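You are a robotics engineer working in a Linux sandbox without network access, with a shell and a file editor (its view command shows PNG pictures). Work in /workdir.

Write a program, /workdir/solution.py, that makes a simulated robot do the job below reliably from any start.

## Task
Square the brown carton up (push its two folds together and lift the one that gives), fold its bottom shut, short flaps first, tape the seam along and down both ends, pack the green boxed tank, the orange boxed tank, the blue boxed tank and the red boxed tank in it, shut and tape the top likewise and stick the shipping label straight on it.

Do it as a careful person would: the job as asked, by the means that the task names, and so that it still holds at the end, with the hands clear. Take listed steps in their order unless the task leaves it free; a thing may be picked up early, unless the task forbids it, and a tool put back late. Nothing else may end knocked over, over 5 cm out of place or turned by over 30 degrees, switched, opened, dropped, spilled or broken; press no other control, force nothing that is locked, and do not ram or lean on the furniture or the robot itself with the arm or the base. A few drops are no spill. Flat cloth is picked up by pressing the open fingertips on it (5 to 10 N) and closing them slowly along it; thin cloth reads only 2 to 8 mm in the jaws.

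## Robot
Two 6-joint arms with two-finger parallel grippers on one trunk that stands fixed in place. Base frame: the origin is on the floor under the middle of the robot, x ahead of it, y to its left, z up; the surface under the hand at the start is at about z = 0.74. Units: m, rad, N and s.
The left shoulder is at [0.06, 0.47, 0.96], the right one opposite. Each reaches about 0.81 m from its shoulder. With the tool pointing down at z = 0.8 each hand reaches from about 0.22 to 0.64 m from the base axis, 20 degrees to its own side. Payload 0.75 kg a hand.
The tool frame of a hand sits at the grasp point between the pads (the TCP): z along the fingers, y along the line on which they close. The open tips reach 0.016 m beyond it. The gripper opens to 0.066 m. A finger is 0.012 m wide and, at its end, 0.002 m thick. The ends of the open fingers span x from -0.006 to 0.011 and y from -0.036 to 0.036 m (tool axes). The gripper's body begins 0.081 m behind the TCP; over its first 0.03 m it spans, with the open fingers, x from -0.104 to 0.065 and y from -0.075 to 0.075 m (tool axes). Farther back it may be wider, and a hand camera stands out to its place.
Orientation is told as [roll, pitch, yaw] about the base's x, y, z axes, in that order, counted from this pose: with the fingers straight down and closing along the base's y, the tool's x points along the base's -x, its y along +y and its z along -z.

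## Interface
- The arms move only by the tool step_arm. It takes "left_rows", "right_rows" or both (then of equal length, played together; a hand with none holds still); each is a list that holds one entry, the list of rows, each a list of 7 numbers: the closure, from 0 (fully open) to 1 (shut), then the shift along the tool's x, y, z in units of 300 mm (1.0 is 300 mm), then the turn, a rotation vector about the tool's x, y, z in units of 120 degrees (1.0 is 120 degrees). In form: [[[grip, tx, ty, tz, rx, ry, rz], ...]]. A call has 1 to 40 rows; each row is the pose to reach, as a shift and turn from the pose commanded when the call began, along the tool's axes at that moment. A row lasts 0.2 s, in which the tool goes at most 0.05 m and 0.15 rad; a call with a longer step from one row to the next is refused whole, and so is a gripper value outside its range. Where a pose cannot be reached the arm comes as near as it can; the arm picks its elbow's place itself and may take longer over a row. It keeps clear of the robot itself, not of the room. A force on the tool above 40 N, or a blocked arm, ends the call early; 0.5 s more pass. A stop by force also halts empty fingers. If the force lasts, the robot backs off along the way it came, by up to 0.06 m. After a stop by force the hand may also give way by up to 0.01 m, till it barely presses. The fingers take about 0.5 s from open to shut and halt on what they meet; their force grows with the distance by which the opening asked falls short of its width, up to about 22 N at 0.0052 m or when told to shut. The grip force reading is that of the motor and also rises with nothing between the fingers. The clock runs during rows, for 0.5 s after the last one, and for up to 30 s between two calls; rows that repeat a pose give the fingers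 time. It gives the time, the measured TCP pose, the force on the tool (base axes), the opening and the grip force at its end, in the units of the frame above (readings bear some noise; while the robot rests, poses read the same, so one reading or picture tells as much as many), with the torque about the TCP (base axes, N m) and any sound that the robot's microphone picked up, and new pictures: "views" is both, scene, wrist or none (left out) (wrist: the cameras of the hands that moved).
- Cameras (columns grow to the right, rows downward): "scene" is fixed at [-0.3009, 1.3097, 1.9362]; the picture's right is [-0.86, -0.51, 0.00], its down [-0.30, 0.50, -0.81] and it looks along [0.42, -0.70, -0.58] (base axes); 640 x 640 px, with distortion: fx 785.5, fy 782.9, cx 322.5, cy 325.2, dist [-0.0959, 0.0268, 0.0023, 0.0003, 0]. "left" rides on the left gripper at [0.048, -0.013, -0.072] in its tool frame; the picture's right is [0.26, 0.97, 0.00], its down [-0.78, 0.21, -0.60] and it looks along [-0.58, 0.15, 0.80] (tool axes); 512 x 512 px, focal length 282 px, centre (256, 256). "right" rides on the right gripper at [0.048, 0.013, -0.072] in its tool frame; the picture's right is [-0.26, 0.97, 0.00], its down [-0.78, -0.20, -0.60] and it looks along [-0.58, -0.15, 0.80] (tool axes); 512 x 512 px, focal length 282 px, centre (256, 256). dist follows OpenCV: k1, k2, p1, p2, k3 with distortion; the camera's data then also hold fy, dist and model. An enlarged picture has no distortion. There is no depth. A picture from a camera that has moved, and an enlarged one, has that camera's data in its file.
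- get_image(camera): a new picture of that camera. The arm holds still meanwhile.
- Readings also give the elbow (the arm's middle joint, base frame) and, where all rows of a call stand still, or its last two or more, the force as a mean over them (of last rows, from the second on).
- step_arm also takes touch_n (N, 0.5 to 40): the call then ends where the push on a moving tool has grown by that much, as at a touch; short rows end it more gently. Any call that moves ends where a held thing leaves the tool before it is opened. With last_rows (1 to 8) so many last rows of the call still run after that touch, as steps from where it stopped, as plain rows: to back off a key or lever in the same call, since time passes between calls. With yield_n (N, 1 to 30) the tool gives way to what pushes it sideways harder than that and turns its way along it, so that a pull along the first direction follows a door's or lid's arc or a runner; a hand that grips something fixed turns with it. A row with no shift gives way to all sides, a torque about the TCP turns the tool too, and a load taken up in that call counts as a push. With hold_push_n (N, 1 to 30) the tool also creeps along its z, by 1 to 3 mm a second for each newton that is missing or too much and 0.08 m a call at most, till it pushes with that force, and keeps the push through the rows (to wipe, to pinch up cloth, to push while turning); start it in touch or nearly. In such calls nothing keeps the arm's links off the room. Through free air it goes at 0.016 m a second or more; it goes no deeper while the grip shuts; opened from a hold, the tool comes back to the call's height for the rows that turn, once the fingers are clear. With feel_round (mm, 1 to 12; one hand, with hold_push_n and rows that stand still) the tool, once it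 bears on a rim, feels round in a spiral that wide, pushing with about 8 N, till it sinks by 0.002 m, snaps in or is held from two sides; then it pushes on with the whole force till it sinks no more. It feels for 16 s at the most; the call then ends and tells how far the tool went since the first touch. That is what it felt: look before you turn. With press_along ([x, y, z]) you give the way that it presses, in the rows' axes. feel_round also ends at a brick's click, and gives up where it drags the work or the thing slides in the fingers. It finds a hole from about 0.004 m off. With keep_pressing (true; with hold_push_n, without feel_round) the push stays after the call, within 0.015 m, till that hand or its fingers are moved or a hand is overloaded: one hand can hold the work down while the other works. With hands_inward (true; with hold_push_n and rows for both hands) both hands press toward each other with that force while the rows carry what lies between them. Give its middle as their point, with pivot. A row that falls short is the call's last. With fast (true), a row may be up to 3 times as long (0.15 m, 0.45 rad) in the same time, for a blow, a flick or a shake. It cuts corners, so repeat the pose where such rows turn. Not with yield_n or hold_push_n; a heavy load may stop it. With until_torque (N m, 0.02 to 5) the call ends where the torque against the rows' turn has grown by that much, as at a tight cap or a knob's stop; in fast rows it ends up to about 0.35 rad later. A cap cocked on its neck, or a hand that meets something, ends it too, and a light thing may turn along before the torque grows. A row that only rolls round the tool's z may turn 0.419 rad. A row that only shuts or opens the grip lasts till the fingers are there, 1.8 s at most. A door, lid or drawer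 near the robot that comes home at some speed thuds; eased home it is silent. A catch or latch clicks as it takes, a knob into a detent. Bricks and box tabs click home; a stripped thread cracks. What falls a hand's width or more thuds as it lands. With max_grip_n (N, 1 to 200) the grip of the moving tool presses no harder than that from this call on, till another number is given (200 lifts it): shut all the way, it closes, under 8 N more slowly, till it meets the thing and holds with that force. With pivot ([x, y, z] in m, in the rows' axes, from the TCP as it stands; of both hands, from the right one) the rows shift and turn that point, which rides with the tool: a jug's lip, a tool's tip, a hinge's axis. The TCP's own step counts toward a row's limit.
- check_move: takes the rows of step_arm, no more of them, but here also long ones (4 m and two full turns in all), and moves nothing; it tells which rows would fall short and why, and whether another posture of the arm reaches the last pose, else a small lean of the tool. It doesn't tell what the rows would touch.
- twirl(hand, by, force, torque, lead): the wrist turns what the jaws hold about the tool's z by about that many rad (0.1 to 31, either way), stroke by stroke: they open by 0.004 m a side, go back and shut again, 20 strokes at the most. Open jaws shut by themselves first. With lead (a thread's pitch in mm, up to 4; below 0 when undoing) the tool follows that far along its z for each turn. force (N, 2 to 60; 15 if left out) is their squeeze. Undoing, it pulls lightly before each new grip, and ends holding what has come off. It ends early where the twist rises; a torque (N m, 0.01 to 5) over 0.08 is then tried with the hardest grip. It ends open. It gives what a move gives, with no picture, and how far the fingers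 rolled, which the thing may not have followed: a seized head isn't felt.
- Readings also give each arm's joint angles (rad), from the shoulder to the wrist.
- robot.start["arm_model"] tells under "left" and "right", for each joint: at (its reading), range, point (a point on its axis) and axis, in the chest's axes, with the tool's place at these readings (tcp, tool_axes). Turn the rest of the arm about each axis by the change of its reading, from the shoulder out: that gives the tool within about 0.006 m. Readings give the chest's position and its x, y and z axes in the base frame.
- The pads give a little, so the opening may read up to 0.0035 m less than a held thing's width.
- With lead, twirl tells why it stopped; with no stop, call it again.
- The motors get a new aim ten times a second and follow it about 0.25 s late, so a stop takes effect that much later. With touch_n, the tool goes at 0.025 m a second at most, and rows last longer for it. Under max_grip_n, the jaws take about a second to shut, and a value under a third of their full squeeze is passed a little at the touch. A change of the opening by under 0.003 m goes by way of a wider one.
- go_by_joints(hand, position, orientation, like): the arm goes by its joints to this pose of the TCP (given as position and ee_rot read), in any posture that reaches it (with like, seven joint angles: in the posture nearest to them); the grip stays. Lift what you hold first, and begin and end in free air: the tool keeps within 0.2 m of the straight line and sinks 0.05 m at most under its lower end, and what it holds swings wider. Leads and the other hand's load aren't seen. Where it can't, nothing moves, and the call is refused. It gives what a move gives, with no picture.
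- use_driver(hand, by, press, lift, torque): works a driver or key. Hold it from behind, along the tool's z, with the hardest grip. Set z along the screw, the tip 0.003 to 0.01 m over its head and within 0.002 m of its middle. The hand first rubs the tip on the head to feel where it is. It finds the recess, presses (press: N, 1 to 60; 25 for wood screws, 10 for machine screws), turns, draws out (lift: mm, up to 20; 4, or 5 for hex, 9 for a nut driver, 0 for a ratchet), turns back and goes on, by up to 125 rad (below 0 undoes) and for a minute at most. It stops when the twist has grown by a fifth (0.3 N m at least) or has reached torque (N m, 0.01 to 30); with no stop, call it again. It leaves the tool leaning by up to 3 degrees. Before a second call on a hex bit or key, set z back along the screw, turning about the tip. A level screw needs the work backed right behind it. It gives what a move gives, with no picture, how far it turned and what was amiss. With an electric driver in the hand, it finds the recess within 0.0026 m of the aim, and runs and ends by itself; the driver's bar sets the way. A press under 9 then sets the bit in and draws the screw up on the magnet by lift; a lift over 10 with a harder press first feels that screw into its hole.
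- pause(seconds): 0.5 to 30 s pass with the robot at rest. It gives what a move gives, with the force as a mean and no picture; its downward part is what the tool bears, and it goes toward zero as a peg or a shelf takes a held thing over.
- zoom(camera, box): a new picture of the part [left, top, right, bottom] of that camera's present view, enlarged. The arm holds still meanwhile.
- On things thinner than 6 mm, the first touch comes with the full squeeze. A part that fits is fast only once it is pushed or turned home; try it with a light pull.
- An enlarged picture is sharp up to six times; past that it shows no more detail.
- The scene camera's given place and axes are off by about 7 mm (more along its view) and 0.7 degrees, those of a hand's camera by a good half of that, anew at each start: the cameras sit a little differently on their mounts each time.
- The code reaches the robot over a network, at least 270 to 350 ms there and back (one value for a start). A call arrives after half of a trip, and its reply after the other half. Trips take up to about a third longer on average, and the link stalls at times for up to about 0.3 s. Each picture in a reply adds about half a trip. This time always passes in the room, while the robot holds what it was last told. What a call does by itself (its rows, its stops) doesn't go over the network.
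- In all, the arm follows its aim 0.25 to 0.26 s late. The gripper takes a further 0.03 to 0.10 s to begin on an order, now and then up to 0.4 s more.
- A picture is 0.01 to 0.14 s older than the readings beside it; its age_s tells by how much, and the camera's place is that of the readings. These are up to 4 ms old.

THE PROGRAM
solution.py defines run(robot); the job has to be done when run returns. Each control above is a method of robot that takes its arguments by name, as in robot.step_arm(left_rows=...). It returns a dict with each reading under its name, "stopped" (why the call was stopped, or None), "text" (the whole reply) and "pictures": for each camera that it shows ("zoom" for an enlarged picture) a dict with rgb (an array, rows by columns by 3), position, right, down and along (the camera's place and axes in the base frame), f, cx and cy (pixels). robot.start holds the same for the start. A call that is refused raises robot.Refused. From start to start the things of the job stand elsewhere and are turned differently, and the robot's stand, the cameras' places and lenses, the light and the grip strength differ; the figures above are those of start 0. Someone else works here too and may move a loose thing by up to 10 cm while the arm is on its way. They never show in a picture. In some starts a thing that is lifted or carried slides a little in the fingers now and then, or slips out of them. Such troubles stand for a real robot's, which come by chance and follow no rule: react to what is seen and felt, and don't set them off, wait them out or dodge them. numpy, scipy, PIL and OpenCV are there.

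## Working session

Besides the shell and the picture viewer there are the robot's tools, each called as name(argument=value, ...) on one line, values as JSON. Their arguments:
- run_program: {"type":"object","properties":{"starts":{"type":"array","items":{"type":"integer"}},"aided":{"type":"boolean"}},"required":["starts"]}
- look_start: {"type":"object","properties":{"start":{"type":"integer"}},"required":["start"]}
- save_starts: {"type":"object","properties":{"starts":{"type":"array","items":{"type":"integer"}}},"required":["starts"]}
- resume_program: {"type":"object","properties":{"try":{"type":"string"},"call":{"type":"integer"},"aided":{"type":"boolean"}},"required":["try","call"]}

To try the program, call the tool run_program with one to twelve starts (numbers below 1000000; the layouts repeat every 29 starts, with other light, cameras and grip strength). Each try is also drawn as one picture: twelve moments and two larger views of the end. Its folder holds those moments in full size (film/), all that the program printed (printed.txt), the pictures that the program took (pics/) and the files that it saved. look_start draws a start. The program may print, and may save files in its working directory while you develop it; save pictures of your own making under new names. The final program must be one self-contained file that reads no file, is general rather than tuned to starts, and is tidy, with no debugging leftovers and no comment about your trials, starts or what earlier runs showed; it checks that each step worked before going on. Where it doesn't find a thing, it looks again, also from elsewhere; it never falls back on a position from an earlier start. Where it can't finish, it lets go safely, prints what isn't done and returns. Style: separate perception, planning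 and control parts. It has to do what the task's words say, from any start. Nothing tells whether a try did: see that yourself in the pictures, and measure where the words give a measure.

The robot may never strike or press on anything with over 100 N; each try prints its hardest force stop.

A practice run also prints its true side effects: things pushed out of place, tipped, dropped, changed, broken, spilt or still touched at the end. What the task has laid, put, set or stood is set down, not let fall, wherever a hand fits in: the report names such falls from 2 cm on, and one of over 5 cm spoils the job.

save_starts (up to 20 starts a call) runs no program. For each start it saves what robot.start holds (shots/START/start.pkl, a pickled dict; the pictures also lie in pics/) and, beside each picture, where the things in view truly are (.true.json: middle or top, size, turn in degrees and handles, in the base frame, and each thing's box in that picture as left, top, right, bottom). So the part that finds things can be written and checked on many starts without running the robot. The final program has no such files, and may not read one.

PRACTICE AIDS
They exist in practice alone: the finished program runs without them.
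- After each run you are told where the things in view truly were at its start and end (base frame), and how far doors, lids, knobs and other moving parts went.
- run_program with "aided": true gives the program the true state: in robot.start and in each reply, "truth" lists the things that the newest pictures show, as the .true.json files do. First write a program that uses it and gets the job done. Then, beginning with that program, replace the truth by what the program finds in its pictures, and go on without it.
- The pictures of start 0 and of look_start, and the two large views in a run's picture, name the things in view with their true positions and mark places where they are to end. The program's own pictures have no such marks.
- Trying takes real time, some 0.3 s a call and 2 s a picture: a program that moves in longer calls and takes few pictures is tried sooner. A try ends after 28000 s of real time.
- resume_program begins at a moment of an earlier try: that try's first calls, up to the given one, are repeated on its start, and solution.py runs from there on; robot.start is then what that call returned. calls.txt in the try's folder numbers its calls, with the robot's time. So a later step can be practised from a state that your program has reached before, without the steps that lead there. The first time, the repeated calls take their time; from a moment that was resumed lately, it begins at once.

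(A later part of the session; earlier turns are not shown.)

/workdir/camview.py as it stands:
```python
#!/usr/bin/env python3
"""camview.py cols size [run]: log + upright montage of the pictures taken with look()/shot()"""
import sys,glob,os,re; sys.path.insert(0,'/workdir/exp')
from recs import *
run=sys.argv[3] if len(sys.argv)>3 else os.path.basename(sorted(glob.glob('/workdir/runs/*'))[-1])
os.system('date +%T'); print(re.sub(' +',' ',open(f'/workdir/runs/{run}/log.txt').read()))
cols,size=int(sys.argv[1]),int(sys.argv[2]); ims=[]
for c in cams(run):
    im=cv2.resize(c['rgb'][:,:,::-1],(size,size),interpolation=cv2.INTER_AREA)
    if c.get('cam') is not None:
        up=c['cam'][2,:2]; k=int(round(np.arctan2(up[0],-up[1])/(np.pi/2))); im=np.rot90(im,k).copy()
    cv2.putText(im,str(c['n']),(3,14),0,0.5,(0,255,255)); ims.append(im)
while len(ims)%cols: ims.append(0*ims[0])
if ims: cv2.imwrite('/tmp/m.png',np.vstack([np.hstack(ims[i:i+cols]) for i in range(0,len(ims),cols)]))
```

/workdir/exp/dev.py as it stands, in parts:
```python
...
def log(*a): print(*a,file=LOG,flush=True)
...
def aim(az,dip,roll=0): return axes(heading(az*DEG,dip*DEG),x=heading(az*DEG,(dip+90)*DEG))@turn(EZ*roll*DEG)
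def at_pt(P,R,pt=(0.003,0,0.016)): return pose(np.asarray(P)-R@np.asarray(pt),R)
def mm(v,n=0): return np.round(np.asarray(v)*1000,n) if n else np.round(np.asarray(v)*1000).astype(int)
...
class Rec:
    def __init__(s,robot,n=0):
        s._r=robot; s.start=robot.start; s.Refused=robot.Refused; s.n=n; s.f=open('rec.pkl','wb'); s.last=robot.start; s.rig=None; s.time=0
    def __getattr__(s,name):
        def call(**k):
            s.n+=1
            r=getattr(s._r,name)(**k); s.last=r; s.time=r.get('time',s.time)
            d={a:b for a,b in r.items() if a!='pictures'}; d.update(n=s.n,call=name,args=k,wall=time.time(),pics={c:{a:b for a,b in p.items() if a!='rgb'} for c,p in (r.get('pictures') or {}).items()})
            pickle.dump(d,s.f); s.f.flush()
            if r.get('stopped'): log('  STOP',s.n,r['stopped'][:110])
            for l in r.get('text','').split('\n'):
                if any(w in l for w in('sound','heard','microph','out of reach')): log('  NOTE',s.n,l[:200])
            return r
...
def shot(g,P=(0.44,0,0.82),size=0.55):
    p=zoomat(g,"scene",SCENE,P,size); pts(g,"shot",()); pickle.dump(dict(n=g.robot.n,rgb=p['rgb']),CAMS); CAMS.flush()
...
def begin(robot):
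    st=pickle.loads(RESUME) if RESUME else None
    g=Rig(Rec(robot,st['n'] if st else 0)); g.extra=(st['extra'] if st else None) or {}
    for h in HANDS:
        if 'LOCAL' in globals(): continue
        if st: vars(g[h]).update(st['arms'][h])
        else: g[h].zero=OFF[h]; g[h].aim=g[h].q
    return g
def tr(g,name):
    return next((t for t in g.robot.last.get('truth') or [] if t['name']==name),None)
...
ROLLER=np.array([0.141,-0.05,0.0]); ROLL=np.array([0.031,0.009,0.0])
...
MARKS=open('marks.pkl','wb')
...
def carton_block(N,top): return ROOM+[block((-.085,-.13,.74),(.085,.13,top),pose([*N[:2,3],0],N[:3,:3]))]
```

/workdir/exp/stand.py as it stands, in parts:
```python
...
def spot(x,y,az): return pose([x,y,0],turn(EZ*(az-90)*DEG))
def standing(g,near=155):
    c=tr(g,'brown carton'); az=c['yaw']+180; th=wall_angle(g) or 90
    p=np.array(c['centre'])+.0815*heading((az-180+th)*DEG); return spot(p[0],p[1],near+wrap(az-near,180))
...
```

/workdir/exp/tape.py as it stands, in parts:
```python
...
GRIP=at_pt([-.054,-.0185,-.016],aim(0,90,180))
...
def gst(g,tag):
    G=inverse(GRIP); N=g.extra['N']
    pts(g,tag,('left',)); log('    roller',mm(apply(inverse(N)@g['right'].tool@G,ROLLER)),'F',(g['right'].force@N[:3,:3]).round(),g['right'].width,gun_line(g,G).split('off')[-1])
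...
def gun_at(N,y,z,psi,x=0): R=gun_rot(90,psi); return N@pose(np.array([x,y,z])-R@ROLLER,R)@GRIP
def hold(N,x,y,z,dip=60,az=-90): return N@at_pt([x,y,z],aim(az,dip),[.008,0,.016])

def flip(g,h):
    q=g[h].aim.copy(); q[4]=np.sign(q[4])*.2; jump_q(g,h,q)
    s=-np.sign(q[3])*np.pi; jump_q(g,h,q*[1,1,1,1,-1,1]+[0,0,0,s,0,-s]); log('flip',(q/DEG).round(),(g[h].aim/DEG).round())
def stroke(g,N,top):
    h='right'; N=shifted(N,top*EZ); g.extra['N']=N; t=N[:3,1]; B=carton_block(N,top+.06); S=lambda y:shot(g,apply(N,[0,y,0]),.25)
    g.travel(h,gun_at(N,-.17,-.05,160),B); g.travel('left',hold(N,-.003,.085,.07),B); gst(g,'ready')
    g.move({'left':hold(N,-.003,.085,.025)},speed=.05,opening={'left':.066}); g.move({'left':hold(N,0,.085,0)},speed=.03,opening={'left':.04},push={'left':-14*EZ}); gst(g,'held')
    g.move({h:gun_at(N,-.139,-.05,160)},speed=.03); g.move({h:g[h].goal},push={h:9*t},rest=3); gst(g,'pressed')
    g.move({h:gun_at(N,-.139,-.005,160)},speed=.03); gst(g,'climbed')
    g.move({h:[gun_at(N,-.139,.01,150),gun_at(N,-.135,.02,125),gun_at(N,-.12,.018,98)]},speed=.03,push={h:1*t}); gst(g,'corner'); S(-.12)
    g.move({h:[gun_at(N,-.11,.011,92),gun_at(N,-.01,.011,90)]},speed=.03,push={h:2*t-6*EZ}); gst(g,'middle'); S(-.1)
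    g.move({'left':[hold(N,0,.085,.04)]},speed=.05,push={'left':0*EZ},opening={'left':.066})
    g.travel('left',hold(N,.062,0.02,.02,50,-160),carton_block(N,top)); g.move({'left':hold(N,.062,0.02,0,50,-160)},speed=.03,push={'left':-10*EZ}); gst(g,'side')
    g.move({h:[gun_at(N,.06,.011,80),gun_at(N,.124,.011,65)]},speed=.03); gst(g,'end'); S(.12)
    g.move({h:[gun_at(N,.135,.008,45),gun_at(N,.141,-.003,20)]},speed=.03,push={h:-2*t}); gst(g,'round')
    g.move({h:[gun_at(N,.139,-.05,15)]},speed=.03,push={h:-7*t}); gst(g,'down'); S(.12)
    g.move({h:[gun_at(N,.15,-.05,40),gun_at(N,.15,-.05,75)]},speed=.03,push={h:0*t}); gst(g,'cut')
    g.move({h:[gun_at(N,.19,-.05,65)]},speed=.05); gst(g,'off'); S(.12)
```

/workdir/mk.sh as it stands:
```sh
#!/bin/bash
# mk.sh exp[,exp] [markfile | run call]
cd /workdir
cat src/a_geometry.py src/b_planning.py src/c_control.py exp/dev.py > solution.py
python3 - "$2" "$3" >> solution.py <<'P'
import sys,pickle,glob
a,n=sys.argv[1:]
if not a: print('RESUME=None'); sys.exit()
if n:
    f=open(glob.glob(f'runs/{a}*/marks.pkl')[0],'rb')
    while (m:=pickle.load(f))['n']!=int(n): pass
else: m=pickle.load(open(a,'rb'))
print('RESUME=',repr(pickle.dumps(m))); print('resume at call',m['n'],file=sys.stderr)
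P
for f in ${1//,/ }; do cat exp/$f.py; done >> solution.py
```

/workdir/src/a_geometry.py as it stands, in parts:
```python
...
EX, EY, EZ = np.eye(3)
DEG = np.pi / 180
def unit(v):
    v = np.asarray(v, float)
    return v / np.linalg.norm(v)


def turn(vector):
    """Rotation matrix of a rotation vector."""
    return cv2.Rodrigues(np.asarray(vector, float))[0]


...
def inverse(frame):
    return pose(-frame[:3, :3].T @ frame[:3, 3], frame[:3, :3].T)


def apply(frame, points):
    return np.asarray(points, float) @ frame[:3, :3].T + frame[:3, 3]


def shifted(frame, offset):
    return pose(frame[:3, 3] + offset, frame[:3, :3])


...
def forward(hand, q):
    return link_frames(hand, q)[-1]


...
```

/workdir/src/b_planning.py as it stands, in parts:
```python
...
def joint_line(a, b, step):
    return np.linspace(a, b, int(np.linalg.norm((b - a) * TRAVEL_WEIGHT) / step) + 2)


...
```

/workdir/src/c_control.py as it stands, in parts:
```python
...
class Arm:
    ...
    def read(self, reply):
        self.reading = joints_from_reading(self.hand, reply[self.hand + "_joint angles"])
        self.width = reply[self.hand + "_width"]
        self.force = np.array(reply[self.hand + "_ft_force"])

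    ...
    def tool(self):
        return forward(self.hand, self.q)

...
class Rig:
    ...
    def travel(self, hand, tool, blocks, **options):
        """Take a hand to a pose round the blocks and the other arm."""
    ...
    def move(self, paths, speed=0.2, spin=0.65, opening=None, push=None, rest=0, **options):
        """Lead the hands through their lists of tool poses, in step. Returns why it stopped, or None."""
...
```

resume_program(try="039_start0", call=60, aided=true)

```text
start 0: the program ran to its end; ended at 179 s after 17 calls; force stops 0; side effects: tape gun is still touched; picture: runs/043_start0/film.png
truly, at the start (base frame, m): brown carton middle [0.44, 0.07, 0.742], turned -90.0 degrees; boxed tank middle [0.35, 0.275, 0.761], turned 3.0 degrees; brown carton inside top [0.395, 0.07, 0.823], turned -90.0 degrees; boxed tank middle [0.32, 0.394, 0.761], turned 75.0 degrees; boxed tank middle [0.482, 0.33, 0.761], turned 173.0 degrees; boxed tank middle [0.459, 0.461, 0.761], turned 29.0 degrees; shipping label middle [0.555, -0.45, 0.815], turned -90.0 degrees; brown carton back bottom flap middle [0.349, -0.09, 0.751], turned to 0.0 degrees (shut 90.0, open 0.0); brown carton front bottom flap middle [0.349, 0.07, 0.742], turned to 0.0 degrees (shut 90.0, open 0.0); brown carton left bottom flap middle [0.353, 0.115, 0.748], turned to 0.0 degrees (shut 90.0, open 0.0); brown carton back wall middle [0.44, -0.09, 0.751], turned to 178.0 degrees (shut 90.0, open 0.0); brown carton left wall middle [0.44, 0.115, 0.748], turned to 2.0 degrees (shut 90.0, open 0.0); brown carton back top flap middle [0.531, -0.09, 0.751], turned to 0.0 degrees (shut 90.0, open 0.0); brown carton front top flap middle [0.531, 0.07, 0.742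], turned to 0.0 degrees (shut 90.0, open 0.0); brown carton left top flap middle [0.527, 0.115, 0.748], turned to 0.0 degrees (shut 90.0, open 0.0); spray mask middle [0.375, 0.62, 0.754], turned -89.0 degrees
truly, at the end (base frame, m): brown carton middle [0.465, 0.016, 0.871], turned 140.0 degrees; boxed tank middle [0.35, 0.275, 0.761], turned 3.0 degrees; brown carton inside top [0.413, -0.046, 0.916], turned 140.0 degrees; boxed tank middle [0.32, 0.394, 0.761], turned 75.0 degrees; boxed tank middle [0.482, 0.33, 0.761], turned 173.0 degrees; boxed tank middle [0.459, 0.461, 0.761], turned 29.0 degrees; shipping label middle [0.555, -0.45, 0.815], turned -90.0 degrees; brown carton front bottom flap middle [0.445, -0.008, 0.946], turned to 52.8 degrees (shut 90.0, open 0.0); red tape gun middle [0.587, -0.501, 1.079], turned -147.0 degrees; brown carton front top flap middle [0.462, 0.013, 0.78], turned to 6.7 degrees (shut 90.0, open 0.0); brown carton right bottom flap middle [0.344, 0.01, 0.919], turned to 88.6 degrees (shut 90.0, open 0.0); brown carton left bottom flap middle [0.477, -0.099, 0.919], turned to 88.8 degrees (shut 90.0, open 0.0); brown carton right wall middle [0.313, 0.037, 0.871], turned to 87.9 degrees (shut 90.0, open 0.0); brown carton back bottom flap middle [0.374, -0.083, 0.951], turned to 44.3 degrees (shut 90.0, open 0.0); brown carton left wall middle [0.507, -0.126, 0.871], turned to 87.9 degrees (shut 90.0, open 0.0); brown carton back wall middle [0.356, -0.105, 0.871], turned to 92.1 degrees (shut 90.0, open 0.0)
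truly, parts that move: brown carton back bottom flap turns from 90 (shut) to 0 (open) degrees: 0 at the start, 0 to 44.4 on the way, 44.3 at the end; brown carton front bottom flap turns from 90 (shut) to 0 (open) degrees: 0 at the start, 0 to 53.1 on the way, 52.8 at the end; brown carton left bottom flap turns from 90 (shut) to 0 (open) degrees: 0 at the start, 0 to 88.8 on the way, 88.8 at the end; brown carton back wall turns from 90 (shut) to 0 (open) degrees: 178 at the start, 92.1 to 178 on the way, 92.1 at the end; brown carton left wall turns from 90 (shut) to 0 (open) degrees: 2 at the start, 2 to 87.9 on the way, 87.9 at the end; brown carton back top flap turns from 90 (shut) to 0 (open) degrees: 0 at the start, 0 to 0.3 on the way, 0.3 at the end; brown carton front top flap turns from 90 (shut) to 0 (open) degrees: 0 at the start, 0 to 7 on the way, 6.7 at the end; brown carton left top flap turns from 90 (shut) to 0 (open) degrees: 0 at the start, 0 to 0.1 on the way, 0.1 at the end
```

```bash
cd /workdir && ./camview.py 3 400
```

```text
01:59:11
64 154s squeezed th 87.6 53 89 44 89 | 7 0 0 - [436 53 871] 159.0 90 l[434 63 881] F[-5 10 0] r[ 371 -107 879] F[ -7 -10 -1]
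67 158s aligned th 87.9 53 89 44 89 | 7 - 0 0 [465 16 871] 140.0 90 l[478 42 885] F[-4 2 0] r[ 356 -146 882] F[ 3 4 -1]
[ 0.4104 -0.0445]
74 175s up th 87.9 53 89 44 89 | 7 - - 0 [465 16 871] 140.0 90 l[479 42 887] F[-2 1 0]
 roller [-146 -218 786] F [ 0. -1. -2.] 0.0218 c[-2 2 -5] h[-2 4 2]
Traceback (most recent call last):
Refused: it found no way there; nothing moved
```

View /tmp/m.png

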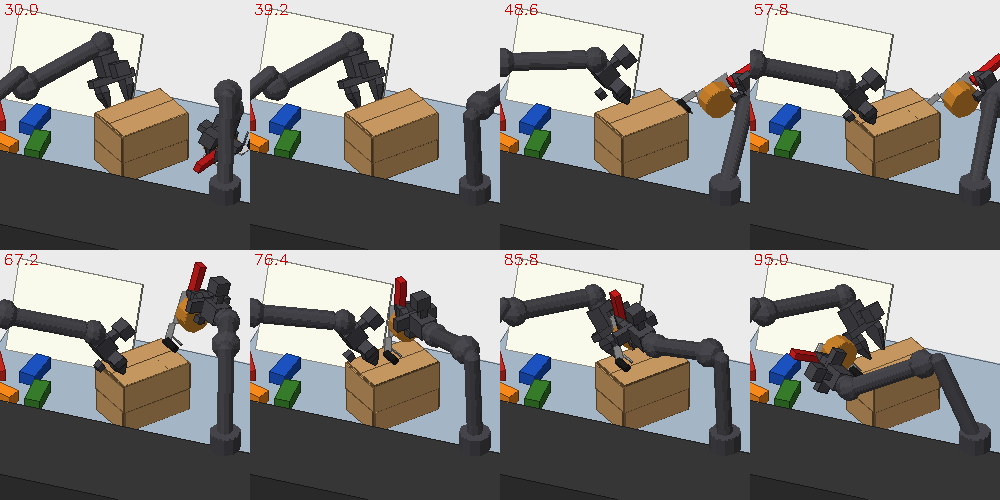

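```bash
cd /workdir && python3 - <<'E'
s=open('exp/tape.py').read()
a=s.index('def flip'); b=s.index('def stroke')
s=s[:a]+'''def flip(g,h):
    q=g[h].aim; s=np.sign(q[4]); a=np.r_[q[:3],0,.3*s,q[3]+q[5]]; b=a*[1,1,1,1,-1,1]
    g.move({h:[forward(h,x) for x in np.r_[joint_line(q,a,.015),joint_line(a,b,.015)]]}); log('flip',(b/DEG).round(),(g[h].aim/DEG).round(),(g[h].q/DEG).round()); gst(g,'flipped')
'''+s[b:]
open('exp/tape.py','w').write(s)
E
cat > exp/s3.py <<'E'
def run(robot):
  g=begin(robot)
  try:
    N=g.extra['N']; g.move({'right':gun_at(spot(.5,-.33,140),0,.98,90)}); flip(g,'right'); stroke(g,N,.925)
  except Exception: log(traceback.format_exc(limit=-2))
E
./mk.sh stand,tape,s3 043 74
```

```text
resume at call 74
```

resume_program(try="043_start0", call=74, aided=true)

```text
start 0: the program ran to its end; ended at 252 s after 25 calls; force stops 0; side effects: order carton front bottom is still touched; tape gun is still touched; picture: runs/044_start0/film.png
truly, at the start (base frame, m): brown carton middle [0.44, 0.07, 0.742], turned -90.0 degrees; boxed tank middle [0.35, 0.275, 0.761], turned 3.0 degrees; brown carton inside top [0.395, 0.07, 0.823], turned -90.0 degrees; boxed tank middle [0.32, 0.394, 0.761], turned 75.0 degrees; boxed tank middle [0.482, 0.33, 0.761], turned 173.0 degrees; boxed tank middle [0.459, 0.461, 0.761], turned 29.0 degrees; shipping label middle [0.555, -0.45, 0.815], turned -90.0 degrees; brown carton back bottom flap middle [0.349, -0.09, 0.751], turned to 0.0 degrees (shut 90.0, open 0.0); brown carton front bottom flap middle [0.349, 0.07, 0.742], turned to 0.0 degrees (shut 90.0, open 0.0); brown carton left bottom flap middle [0.353, 0.115, 0.748], turned to 0.0 degrees (shut 90.0, open 0.0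); brown carton back wall middle [0.44, -0.09, 0.751], turned to 178.0 degrees (shut 90.0, open 0.0); brown carton left wall middle [0.44, 0.115, 0.748], turned to 2.0 degrees (shut 90.0, open 0.0); brown carton back top flap middle [0.531, -0.09, 0.751], turned to 0.0 degrees (shut 90.0, open 0.0); brown carton front top flap middle [0.531, 0.07, 0.742], turned to 0.0 degrees (shut 90.0, open 0.0); brown carton left top flap middle [0.527, 0.115, 0.748], turned to 0.0 degrees (shut 90.0, open 0.0); spray mask middle [0.375, 0.62, 0.754], turned -89.0 degrees
truly, at the end (base frame, m): brown carton middle [0.467, 0.021, 0.871], turned 140.0 degrees; boxed tank middle [0.35, 0.275, 0.761], turned 3.0 degrees; brown carton inside top [0.415, -0.042, 0.916], turned 140.0 degrees; boxed tank middle [0.32, 0.394, 0.761], turned 75.0 degrees; boxed tank middle [0.482, 0.33, 0.761], turned 173.0 degrees; boxed tank middle [0.459, 0.461, 0.761], turned 29.0 degrees; shipping label middle [0.555, -0.45, 0.815], turned -90.0 degrees; brown carton front bottom flap middle [0.442, -0.01, 0.921], turned to 90.2 degrees (shut 90.0, open 0.0); red tape gun middle [0.266, 0.08, 1.066], turned -34.0 degrees; brown carton right bottom flap middle [0.345, 0.014, 0.918], turned to 90.0 degrees (shut 90.0, open 0.0); brown carton back bottom flap middle [0.384, -0.069, 0.922], turned to 90.3 degrees (shut 90.0, open 0.0); brown carton left bottom flap middle [0.48, -0.093, 0.918], turned to 90.0 degrees (shut 90.0, open 0.0); brown carton right wall middle [0.315, 0.041, 0.871], turned to 87.6 degrees (shut 90.0, open 0.0); brown carton back wall middle [0.358, -0.101, 0.871], turned to 92.4 degrees (shut 90.0, open 0.0); brown carton front top flap middle [0.464, 0.017, 0.78], turned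 to 7.9 degrees (shut 90.0, open 0.0); brown carton right top flap middle [0.315, 0.041, 0.784], turned to -0.0 degrees (shut 90.0, open 0.0)
truly, parts that move: brown carton back bottom flap turns from 90 (shut) to 0 (open) degrees: 0 at the start, 0 to 90.3 on the way, 90.3 at the end; brown carton front bottom flap turns from 90 (shut) to 0 (open) degrees: 0 at the start, 0 to 90.3 on the way, 90.2 at the end; brown carton left bottom flap turns from 90 (shut) to 0 (open) degrees: 0 at the start, 0 to 90 on the way, 90 at the end; brown carton back wall turns from 90 (shut) to 0 (open) degrees: 178 at the start, 92.1 to 178 on the way, 92.4 at the end; brown carton left wall turns from 90 (shut) to 0 (open) degrees: 2 at the start, 2 to 2 on the way, 2 at the end; brown carton back top flap turns from 90 (shut) to 0 (open) degrees: 0 at the start, -0.8 to 4 on the way, 4 at the end; brown carton front top flap turns from 90 (shut) to 0 (open) degrees: 0 at the start, 0 to 7.9 on the way, 7.9 at the end; brown carton left top flap turns from 90 (shut) to 0 (open) degrees: 0 at the start, 0 to 0.1 on the way, 0.1 at the end
```

```bash
cd /workdir && ./camview.py 3 400
```

```text
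02:05:54
flip [ -6. -2. 108. 0. -17. -9.] [ -6. -2. 108. 0. -17. -9.] [ -5. -2. 108. -0. -17. -8.]
76 181s flipped th 87.9 53 89 44 89 | 7 - - 0 [465 16 871] 140.0 90 l[479 41 887] F[-1 2 1]
 roller [-243 -449 982] F [ 1. -3. -6.] 0.0218 c[ -2 -4 -10] h[-2 -2 -1]
78 188s ready th 87.9 53 89 44 89 | - - - 0 [465 16 871] 140.0 90 l[346 1 996] F[ 4 -7 1]
 roller [ -3 -165 -45] F [-4. 4. -1.] 0.0218 c[-3 -1 -9] h[-3 1 -1]
80 192s held th 87.6 90 90 90 90 | - - -1 0 [469 22 871] 140.0 90 l[347 9 926] F[ 4 -6 18]
 roller [ -3 -165 -45] F [-3. 3. -2.] 0.0218 c[-3 -2 -9] h[-3 -1 0]
 NOTE 81 heard: rip
82 196s pressed th 87.6 90 90 90 90 | - - -1 0 [468 25 871] 140.0 90 l[347 11 926] F[ 0 -2 19]
 roller [ -3 -133 -48] F [ 3. -13. -7.] 0.0222 c[-6 1 -8] h[-4 -1 0]
83 198s climbed th 87.6 90 90 90 90 | - - -1 0 [468 26 871] 140.0 90 l[347 11 925] F[ 0 -1 21]
 roller [ -3 -120 -7] F [ 5. -11. -8.] 0.0256 c[-11 11 -7] h[ -3 -10 -1]
85 209s corner th 87.6 90 90 90 90 | - - -1 0 [468 26 871] 140.0 90 l[347 11 926] F[ 0 -2 19]
 roller [ 1 -111 16] F [ 8. -4. -4.] 0.0218 c[-1 0 -7] h[-1 0 1]
86 209s shot th 87.6 90 90 90 90 | - - -1 0 [468 26 871] 140.0 90
 NOTE 87 heard: snap, rip, rip, rip, rip
87 215s middle th 87.6 90 90 90 90 | - - -1 0 [468 26 870] 140.0 90 l[347 11 926] F[ 0 -1 19]
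 roller [-3 -1 9] F [ 4. -1. 2.] 0.0218 c[-2 -1 -6] h[-2 0 2]
88 215s shot th 87.6 90 90 90 90 | - - -1 0 [468 26 870] 140.0 90
91 222s side th 87.6 90 90 90 90 | 6 - - 0 [464 20 871] 140.0 90 l[432 15 928] F[ 0 3 15]
 roller [-4 1 8] F [ 3. -1. 2.] 0.0218 c[-2 -1 -6] h[-3 0 2]
 NOTE 92 heard: rip, rip, rip, rip, rip
92 230s end th 87.6 90 90 90 90 | 6 - - 0 [465 19 871] 140.0 90 l[433 14 928] F[-1 3 14]
 roller [ -8 137 -1] F [-3. -0. -3.] 0.0218 c[-2 -1 -3] h[-2 0 3]
93 230s shot th 87.6 90 90 90 90 | 6 - - 0 [465 19 871] 140.0 90
94 238s round th 87.6 90 90 90 90 | 6 - - 0 [465 19 871] 140.0 90 l[433 14 927] F[ 0 1 15]
 roller [ 3 125 11] F [-5. -5. 1.] 0.0218 c[-2 -1 -2] h[-2 0 4]
 NOTE 95 heard: rip
95 241s down th 87.6 90 90 90 90 | 6 - - 0 [465 19 871] 140.0 90 l[433 14 927] F[ 0 1 14]
 roller [ 6 100 -29] F [-4. -3. 4.] 0.025 c[-6 10 -2] h[-1 -9 4]
96 241s shot th 87.6 90 90 90 90 | 6 - - 0 [465 19 871] 140.0 90
 NOTE 97 heard: rip, rip
97 249s cut th 87.6 90 90 90 90 | 8 - - 0 [467 21 871] 140.0 90 l[436 16 926] F[-1 2 14]
 roller [ 12 147 -11] F [3. 4. 9.] 0.0282 c[-11 16 -3] h[ 0 -15 3]
 NOTE 98 heard: rip
98 251s off th 87.6 90 90 90 90 | 8 - - 0 [467 21 871] 140.0 90 l[436 16 926] F[-1 3 14]
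 roller [ 10 180 -26] F [-3. -3. 4.] 0.029 c[-13 17 -2] h[ 1 -16 3]
99 251s shot th 87.6 90 90 90 90 | 8 - - 0 [467 21 871] 140.0 90
```

View /tmp/m.png

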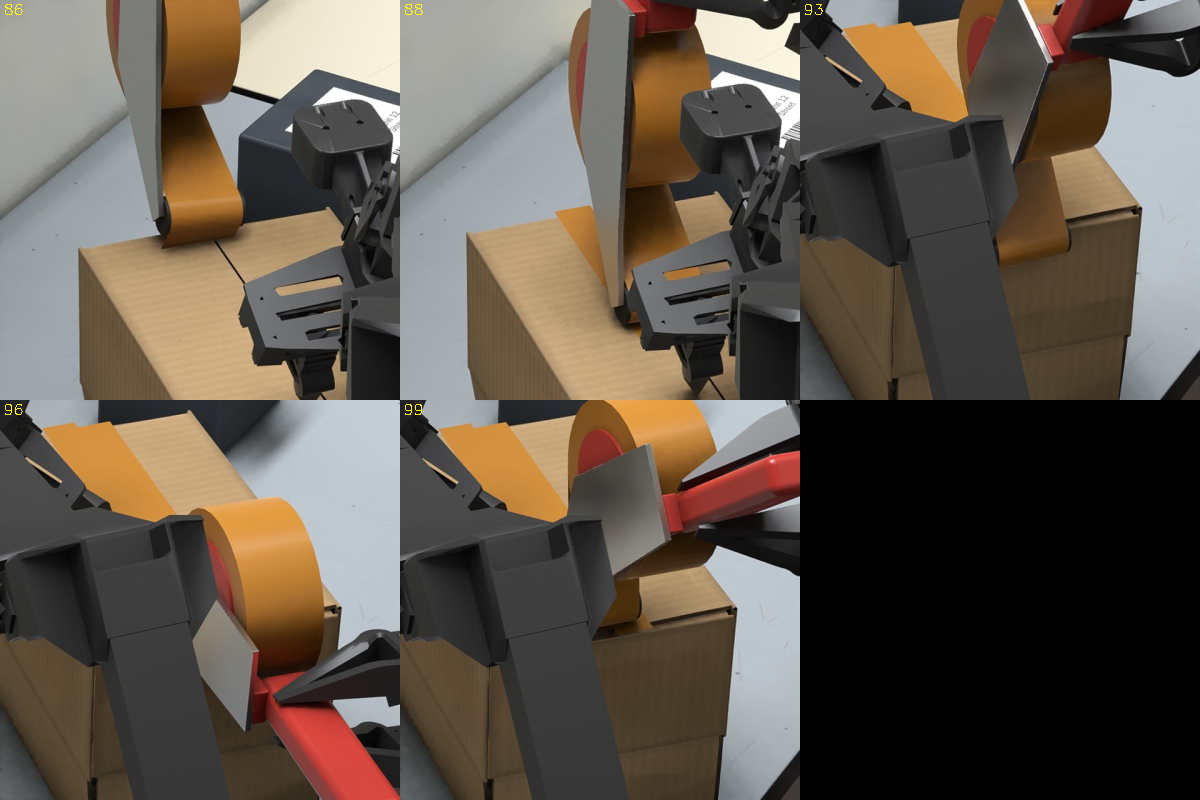

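```bash
cd /workdir && python3 - <<'E'
s=open('exp/dev.py').read()
s=s.replace("if any(w in l for w in('sound','heard','microph','out of reach'))","if any(w in l for w in(('out of reach',) if getattr(s,'_q',0) is True else ('heard','out of reach')))").replace("s.rig=None;","s.rig=None; s._q=False;")
open('exp/dev.py','w').write(s)
s=open('exp/tape.py').read()
s+='''
def roller_true(g):
    t=tr(g,'red tape gun'); G=g['right'].tool@inverse(GRIP); N=shifted(standing(g),g.extra['N'][2,3]*EZ)
    if not t: return mm(apply(inverse(N)@G,ROLLER)),'est'
    c,hd=apply(inverse(G),[t['centre'],t['handles'][0]]); a,b=unit([.0935,.018,0]),unit(c-hd)
    return mm(apply(inverse(N)@G,c+turn(np.cross(a,b))@ROLLER)),mm(apply(inverse(N)@G,ROLLER))
def roll_to(g,N,pts_,**k):
    g.robot._q=True
    for y,z,psi in pts_:
        g.move({'right':gun_at(N,y,z,psi)},speed=.04,**k)
        pickle.dump(dict(n=g.robot.n,arms={h:vars(a) for h,a in g.arms.items()},extra=g.extra),MARKS); MARKS.flush()
        log(g.robot.n,mm([y,z]),psi,*roller_true(g),(g['right'].force@N[:3,:3]).round().astype(int)[1:],g['right'].width,g.robot.last.get('heard') or '')
'''
open('exp/tape.py','w').write(s)
E
cat > exp/s3.py <<'E'
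def run(robot):
  g=begin(robot); h='right'
  try:
    N=shifted(standing(g),.925*EZ); t=N[:3,1]
    roll_to(g,N,[(.0,.011,105),(.015,.011,105),(.03,.011,105),(.035,.011,115),(.05,.011,115),(.065,.011,115),(.07,.011,123),(.085,.011,123),(.1,.011,123),(.105,.011,90),(.115,.011,60),(.125,.011,45)],push={h:-5*EZ})
    roll_to(g,N,[(.135,.008,40),(.142,0,30),(.14,-.012,25),(.137,-.025,25),(.137,-.04,25),(.137,-.055,25),(.142,-.055,40),(.145,-.055,55),(.15,-.055,70),(.17,-.055,70),(.2,-.055,70),(.23,-.055,70)],push={h:0*EZ})
    g.move({'left':shifted(g['left'].goal,.05*EZ)},push={'left':0*EZ}); g.travel('left',at_pt([.5,.35,1.05],aim(0,70)),carton_block(N,.93)); g.move({h:gun_at(N,.23,0,70,-.1)}); shot(g,apply(N,[0,0.05,0]),.3)
  except Exception: log(traceback.format_exc(limit=-2))
E
./mk.sh stand,tape,s3 044 91
```

```text
resume at call 91
```

resume_program(try="044_start0", call=91, aided=true)

```text
start 0: the program ran to its end; ended at 273 s after 28 calls; force stops 0; side effects: tape gun is still touched; picture: runs/045_start0/film.png
truly, at the start (base frame, m): brown carton middle [0.44, 0.07, 0.742], turned -90.0 degrees; boxed tank middle [0.35, 0.275, 0.761], turned 3.0 degrees; brown carton inside top [0.395, 0.07, 0.823], turned -90.0 degrees; boxed tank middle [0.32, 0.394, 0.761], turned 75.0 degrees; boxed tank middle [0.482, 0.33, 0.761], turned 173.0 degrees; boxed tank middle [0.459, 0.461, 0.761], turned 29.0 degrees; shipping label middle [0.555, -0.45, 0.815], turned -90.0 degrees; brown carton back bottom flap middle [0.349, -0.09, 0.751], turned to 0.0 degrees (shut 90.0, open 0.0); brown carton front bottom flap middle [0.349, 0.07, 0.742], turned to 0.0 degrees (shut 90.0, open 0.0); brown carton left bottom flap middle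 [0.353, 0.115, 0.748], turned to 0.0 degrees (shut 90.0, open 0.0); brown carton back wall middle [0.44, -0.09, 0.751], turned to 178.0 degrees (shut 90.0, open 0.0); brown carton left wall middle [0.44, 0.115, 0.748], turned to 2.0 degrees (shut 90.0, open 0.0); brown carton back top flap middle [0.531, -0.09, 0.751], turned to 0.0 degrees (shut 90.0, open 0.0); brown carton front top flap middle [0.531, 0.07, 0.742], turned to 0.0 degrees (shut 90.0, open 0.0); brown carton left top flap middle [0.527, 0.115, 0.748], turned to 0.0 degrees (shut 90.0, open 0.0); spray mask middle [0.375, 0.62, 0.754], turned -89.0 degrees
truly, at the end (base frame, m): brown carton middle [0.465, 0.02, 0.871], turned 140.0 degrees; boxed tank middle [0.35, 0.275, 0.761], turned 3.0 degrees; boxed tank middle [0.32, 0.394, 0.761], turned 75.0 degrees; boxed tank middle [0.482, 0.33, 0.761], turned 173.0 degrees; boxed tank middle [0.459, 0.461, 0.761], turned 29.0 degrees; shipping label middle [0.555, -0.45, 0.815], turned -90.0 degrees; red tape gun middle [0.166, 0.032, 1.074], turned -37.0 degrees; brown carton right bottom flap middle [0.343, 0.013, 0.918], turned to 89.8 degrees (shut 90.0, open 0.0); brown carton right wall middle [0.313, 0.04, 0.871], turned to 87.6 degrees (shut 90.0, open 0.0); leaflet middle [0.684, 0.26, 0.873], turned -90.0 degrees; brown carton back bottom flap middle [0.382, -0.07, 0.922], turned to 90.1 degrees (shut 90.0, open 0.0); brown carton back wall middle [0.356, -0.101, 0.871], turned to 92.4 degrees (shut 90.0, open 0.0); brown carton front bottom flap middle [0.44, -0.011, 0.922], turned to 90.1 degrees (shut 90.0, open 0.0); brown carton right top flap middle [0.313, 0.041, 0.784], turned to -0.0 degrees (shut 90.0, open 0.0); spray mask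 middle [0.515, 0.62, 0.754], turned -92.0 degrees; brown carton left bottom flap middle [0.478, -0.094, 0.918], turned to 89.8 degrees (shut 90.0, open 0.0)
truly, parts that move: brown carton back bottom flap turns from 90 (shut) to 0 (open) degrees: 0 at the start, 0 to 90.3 on the way, 90.1 at the end; brown carton front bottom flap turns from 90 (shut) to 0 (open) degrees: 0 at the start, 0 to 90.3 on the way, 90.1 at the end; brown carton left bottom flap turns from 90 (shut) to 0 (open) degrees: 0 at the start, 0 to 90 on the way, 89.8 at the end; brown carton back wall turns from 90 (shut) to 0 (open) degrees: 178 at the start, 92.1 to 178 on the way, 92.4 at the end; brown carton left wall turns from 90 (shut) to 0 (open) degrees: 2 at the start, 2 to 87.9 on the way, 87.6 at the end; brown carton back top flap turns from 90 (shut) to 0 (open) degrees: 0 at the start, -0.8 to 4 on the way, 1.6 at the end; brown carton front top flap turns from 90 (shut) to 0 (open) degrees: 0 at the start, 0 to 9.5 on the way, 6.4 at the end; brown carton left top flap turns from 90 (shut) to 0 (open) degrees: 0 at the start, 0 to 0 on the way, 0 at the end
```

```bash
cd /workdir && ./camview.py 1 600
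```

```text
02:12:56
92 [ 0 11] 105 [10 8 11] [-4 4 6] [1 1] 0.0218 
93 [15 11] 105 [ 9 23 11] [-3 19 7] [-2 0] 0.0218 rip
94 [30 11] 105 [ 9 40 12] [-3 34 7] [-2 0] 0.0218 
95 [35 11] 115 [ 6 43 11] [-4 39 5] [0 2] 0.0218 rip
96 [50 11] 115 [ 8 57 13] [-5 53 5] [-1 -3] 0.0218 
97 [65 11] 115 [ 7 72 12] [-3 68 6] [-2 -2] 0.0218 
98 [70 11] 123 [ 7 79 12] [-6 74 5] [0 1] 0.0218 
99 [85 11] 123 [ 7 91 11] [-4 88 5] [-1 -4] 0.0218 rip
100 [100 11] 123 [ 8 108 13] [ -5 104 4] [-1 -3] 0.0218 
101 [105 11] 90 [ 7 120 12] [ -5 108 8] [-1 -3] 0.0221 rip
102 [115 11] 60 [ 6 121 11] [ 0 115 11] [-3 0] 0.0218 
103 [125 11] 45 [ 1 124 10] [ -2 119 9] [-4 0] 0.0218 
104 [135 8] 40 [ 3 141 6] [ -2 135 8] [-5 -5] 0.0218 
105 [142 0] 30 [ 2 146 0] [ -2 140 1] [-5 -3] 0.0218 
106 [140 -12] 25 [ 2 145 -15] [ -2 139 -12] [-5 -3] 0.0218 
107 [137 -25] 25 [ 2 144 -26] [ -2 138 -22] [ 2 -1] 0.0218 
108 [137 -40] 25 [ 0 142 -41] [ -3 137 -38] [ 1 -1] 0.0218 
109 [137 -55] 25 [ 0 142 -55] [ -3 137 -52] [ 2 -2] 0.0218 
110 [142 -55] 40 [ 0 147 -60] [ -2 141 -58] [ 5 -8] 0.0218 
111 [145 -55] 55 [ 4 151 -57] [ -1 144 -57] [ 4 -7] 0.0218 
112 [150 -55] 70 [ 2 161 -54] [ -2 155 -56] [ 5 -5] 0.0218 
113 [170 -55] 70 [ 2 176 -54] [ -1 171 -56] [-4 -4] 0.0218 
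114 [200 -55] 70 [ 4 207 -53] [ -1 200 -55] [-4 -4] 0.0218 
115 [230 -55] 70 [ 3 239 -53] [ -1 231 -54] [-4 -4] 0.0218 snap
119 272s shot th 87.6 90 - 90 90 | - - - 0 [465 20 871] 140.0 90
```

View /tmp/m.png

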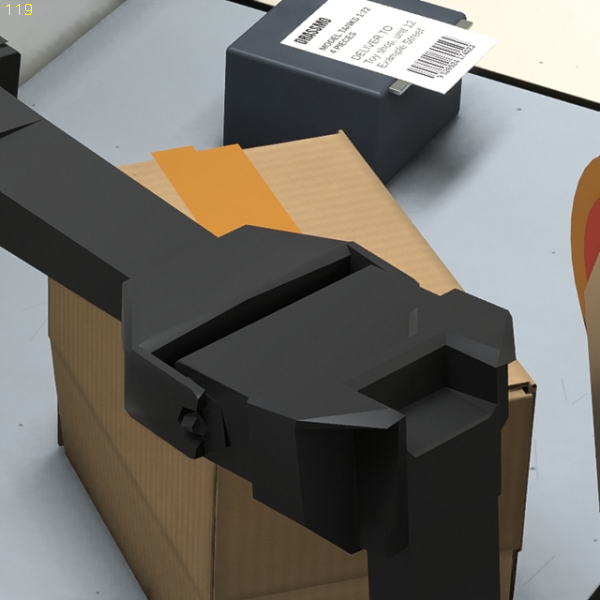

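```bash
cd /workdir && cat >> exp/dev.py <<'E'
ASIDE=forward('left',np.array([10,30,55,0,80,0])*DEG)
E
cat > exp/s3.py <<'E'
def run(robot):
  g=begin(robot); h='right'; top=.925
  try:
    N=shifted(standing(g),top*EZ); t=N[:3,1]
    roll_to(g,N,[(-.16,-.055,140),(-.14,-.055,140),(-.135,-.055,140),(-.136,-.04,140),(-.136,-.025,140),(-.137,-.01,140),(-.137,.003,135),(-.132,.012,120),(-.122,.009,105),(-.11,.008,95),(-.095,.008,90),(-.08,.008,90),(-.01,.008,90)])
    g.move({'left':[hold(N,0,.085,.04)]},speed=.05,push={'left':0*EZ},opening={'left':.066})
    g.travel('left',hold(N,.062,0.02,.02,50,-160),carton_block(N,top)); g.move({'left':hold(N,.062,0.02,0,50,-160)},speed=.03,push={'left':-10*EZ}); gst(g,'side')
    N=shifted(standing(g),top*EZ)
    roll_to(g,N,[(.06,.008,80),(.1,.008,60),(.122,.009,45),(.134,.007,40),(.138,0,30),(.133,-.012,25),(.131,-.025,25),(.13,-.04,25),(.13,-.055,25),(.134,-.055,40),(.14,-.055,50),(.142,-.055,60),(.146,-.055,70),(.15,-.055,80),(.18,-.055,70)],push={h:0*EZ})
    g.move({'left':shifted(g['left'].goal,.05*EZ)},push={'left':0*EZ}); g.travel('left',ASIDE,carton_block(N,.93)); shot(g,apply(N,[0,0.1,0]),.2); g.move({h:gun_at(N,.2,0,70,-.1)}); shot(g,apply(N,[0,0.03,0]),.3)
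  except Exception: log(traceback.format_exc(limit=-2))
E
./mk.sh stand,tape,s3 044 80
```

```text
resume at call 80
```

resume_program(try="044_start0", call=80, aided=true)

```text
start 0: the program ran to its end; ended at 261 s after 36 calls; force stops 0; side effects: tape gun is still touched; picture: runs/046_start0/film.png
truly, at the start (base frame, m): brown carton middle [0.44, 0.07, 0.742], turned -90.0 degrees; boxed tank middle [0.35, 0.275, 0.761], turned 3.0 degrees; brown carton inside top [0.395, 0.07, 0.823], turned -90.0 degrees; boxed tank middle [0.32, 0.394, 0.761], turned 75.0 degrees; boxed tank middle [0.482, 0.33, 0.761], turned 173.0 degrees; boxed tank middle [0.459, 0.461, 0.761], turned 29.0 degrees; shipping label middle [0.555, -0.45, 0.815], turned -90.0 degrees; brown carton back bottom flap middle [0.349, -0.09, 0.751], turned to 0.0 degrees (shut 90.0, open 0.0); brown carton front bottom flap middle [0.349, 0.07, 0.742], turned to 0.0 degrees (shut 90.0, open 0.0); brown carton left bottom flap middle [0.353, 0.115, 0.748], turned to 0.0 degrees (shut 90.0, open 0.0); brown carton back wall middle [0.44, -0.09, 0.751], turned to 178.0 degrees (shut 90.0, open 0.0); brown carton left wall middle [0.44, 0.115, 0.748], turned to 2.0 degrees (shut 90.0, open 0.0); brown carton back top flap middle [0.531, -0.09, 0.751], turned to 0.0 degrees (shut 90.0, open 0.0); brown carton front top flap middle [0.531, 0.07, 0.742], turned to 0.0 degrees (shut 90.0, open 0.0); brown carton left top flap middle [0.527, 0.115, 0.748], turned to 0.0 degrees (shut 90.0, open 0.0); spray mask middle [0.375, 0.62, 0.754], turned -89.0 degrees
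truly, at the end (base frame, m): brown carton middle [0.46, 0.012, 0.871], turned 143.0 degrees; boxed tank middle [0.35, 0.275, 0.761], turned 3.0 degrees; boxed tank middle [0.32, 0.394, 0.761], turned 75.0 degrees; boxed tank middle [0.482, 0.33, 0.761], turned 173.0 degrees; boxed tank middle [0.459, 0.461, 0.761], turned 29.0 degrees; shipping label middle [0.555, -0.45, 0.815], turned -90.0 degrees; red tape gun middle [0.193, 0.016, 1.075], turned -20.0 degrees; brown carton right bottom flap middle [0.342, -0.001, 0.92], turned to 87.3 degrees (shut 90.0, open 0.0); spray mask middle [0.585, 0.62, 0.754], turned -90.0 degrees; spray mask middle [0.655, 0.62, 0.754], turned -91.0 degrees; spray mask middle [0.515, 0.62, 0.754], turned -92.0 degrees; brown carton right wall middle [0.31, 0.023, 0.871], turned to 89.9 degrees (shut 90.0, open 0.0); spray mask middle [0.725, 0.62, 0.754], turned -88.0 degrees; brown carton back bottom flap middle [0.381, -0.093, 0.948], turned to 51.3 degrees (shut 90.0, open 0.0); spray mask middle [0.445, 0.62, 0.754], turned -88.0 degrees; brown carton front bottom flap middle [0.441, -0.013, 0.946], turned to 52.7 degrees (shut 90.0, open 0.0)
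truly, parts that move: brown carton back bottom flap turns from 90 (shut) to 0 (open) degrees: 0 at the start, 0 to 90.3 on the way, 51.3 at the end; brown carton front bottom flap turns from 90 (shut) to 0 (open) degrees: 0 at the start, 0 to 90.3 on the way, 52.7 at the end; brown carton left bottom flap turns from 90 (shut) to 0 (open) degrees: 0 at the start, 0 to 90 on the way, 87.6 at the end; brown carton back wall turns from 90 (shut) to 0 (open) degrees: 178 at the start, 87.7 to 178 on the way, 89.9 at the end; brown carton left wall turns from 90 (shut) to 0 (open) degrees: 2 at the start, 2 to 92.3 on the way, 90.1 at the end; brown carton back top flap turns from 90 (shut) to 0 (open) degrees: 0 at the start, -1.3 to 1.8 on the way, 1.8 at the end; brown carton front top flap turns from 90 (shut) to 0 (open) degrees: 0 at the start, 0 to 10 on the way, 7.3 at the end; brown carton left top flap turns from 90 (shut) to 0 (open) degrees: 0 at the start, 0 to 0 on the way, 0 at the end
```

```bash
cd /workdir && ./camview.py 2 560
```

```text
02:18:47
81 [-160 -55] 140 [ 19 -155 -49] [ -2 -154 -55] [-6 -7] 0.0218 
82 [-140 -55] 140 [ 17 -141 -51] [ -4 -140 -56] [-7 -9] 0.0218 
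83 [-135 -55] 140 [ 18 -141 -51] [ -4 -139 -55] [-7 -7] 0.0218 
84 [-136 -40] 140 [ 17 -141 -38] [ -4 -139 -41] [-2 -8] 0.0218 
85 [-136 -25] 140 [ 16 -142 -23] [ -5 -139 -27] [-2 -8] 0.0218 
86 [-137 -10] 140 [ 16 -141 -9] [ -5 -139 -12] [-1 -9] 0.0218 
87 [-137 3] 135 [ 20 -137 5] [ -3 -135 1] [-6 -6] 0.0218 
88 [-132 12] 120 [ 19 -129 12] [ -3 -128 9] [-5 -6] 0.0218 
89 [-122 9] 105 [ 19 -115 12] [ -2 -117 8] [-4 -4] 0.0218 
90 [-110 8] 95 [ 21 -104 12] [ -1 -105 8] [-4 -3] 0.0218 
91 [-95 8] 90 [ 21 -87 13] [ 1 -90 9] [-3 -3] 0.0218 
92 [-80 8] 90 [ 21 -72 13] [ 0 -75 9] [-2 -4] 0.0218 
93 [-10 8] 90 [19 -6 12] [ 1 -8 9] [-2 -4] 0.0218 
96 222s side th 87.6 87 90 53 89 | 8 - - 0 [467 19 871] 140.0 90 l[438 22 928] F[ 2 1 15]
 roller [ 9 -7 12] F [ 4. -0. -4.] 0.0218 c[-3 -2 -7] h[-3 0 2]
97 [60 8] 80 [21 48 16] [ 4 45 12] [-3 -3] 0.0218 
98 [100 8] 60 [ 16 101 13] [-1 97 11] [-3 -4] 0.0218 
99 [122 9] 45 [ 16 126 13] [ 0 121 12] [-4 -3] 0.0218 
100 [134 7] 40 [ 13 138 8] [ -2 132 9] [-5 -4] 0.0218 
101 [138 0] 30 [ 12 143 -4] [ -2 136 0] [-6 -3] 0.0218 
102 [133 -12] 25 [ 11 144 -17] [ -4 136 -12] [ 0 -2] 0.0218 
103 [131 -25] 25 [ 14 143 -27] [ -2 136 -23] [ 2 -2] 0.0218 
104 [130 -40] 25 [ 14 144 -44] [ -2 136 -38] [ 3 -2] 0.0218 
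105 [130 -55] 25 [ 15 144 -58] [ -2 135 -53] [ 3 -2] 0.0219 
106 [134 -55] 40 [ 15 143 -62] [ -2 135 -58] [ 6 -6] 0.0219 
107 [140 -55] 50 [ 14 157 -57] [ -2 148 -55] [ 7 -6] 0.0219 
108 [142 -55] 60 [ 16 173 -52] [ -4 161 -53] [ 7 -5] 0.0219 
109 [146 -55] 70 [ 17 167 -54] [ -2 157 -55] [ 5 -5] 0.0221 
110 [150 -55] 80 [ 19 178 -46] [ -2 166 -50] [ 5 -3] 0.0221 
111 [180 -55] 70 [ 17 196 -53] [ -2 185 -55] [-4 -3] 0.0221 
114 259s shot th 90.1 56 - 53 88 | - - - 0 [468 15 871] 141.0 90
116 261s shot th 89.9 53 - 51 87 | - - - - [460 12 871] 143.0 90
```

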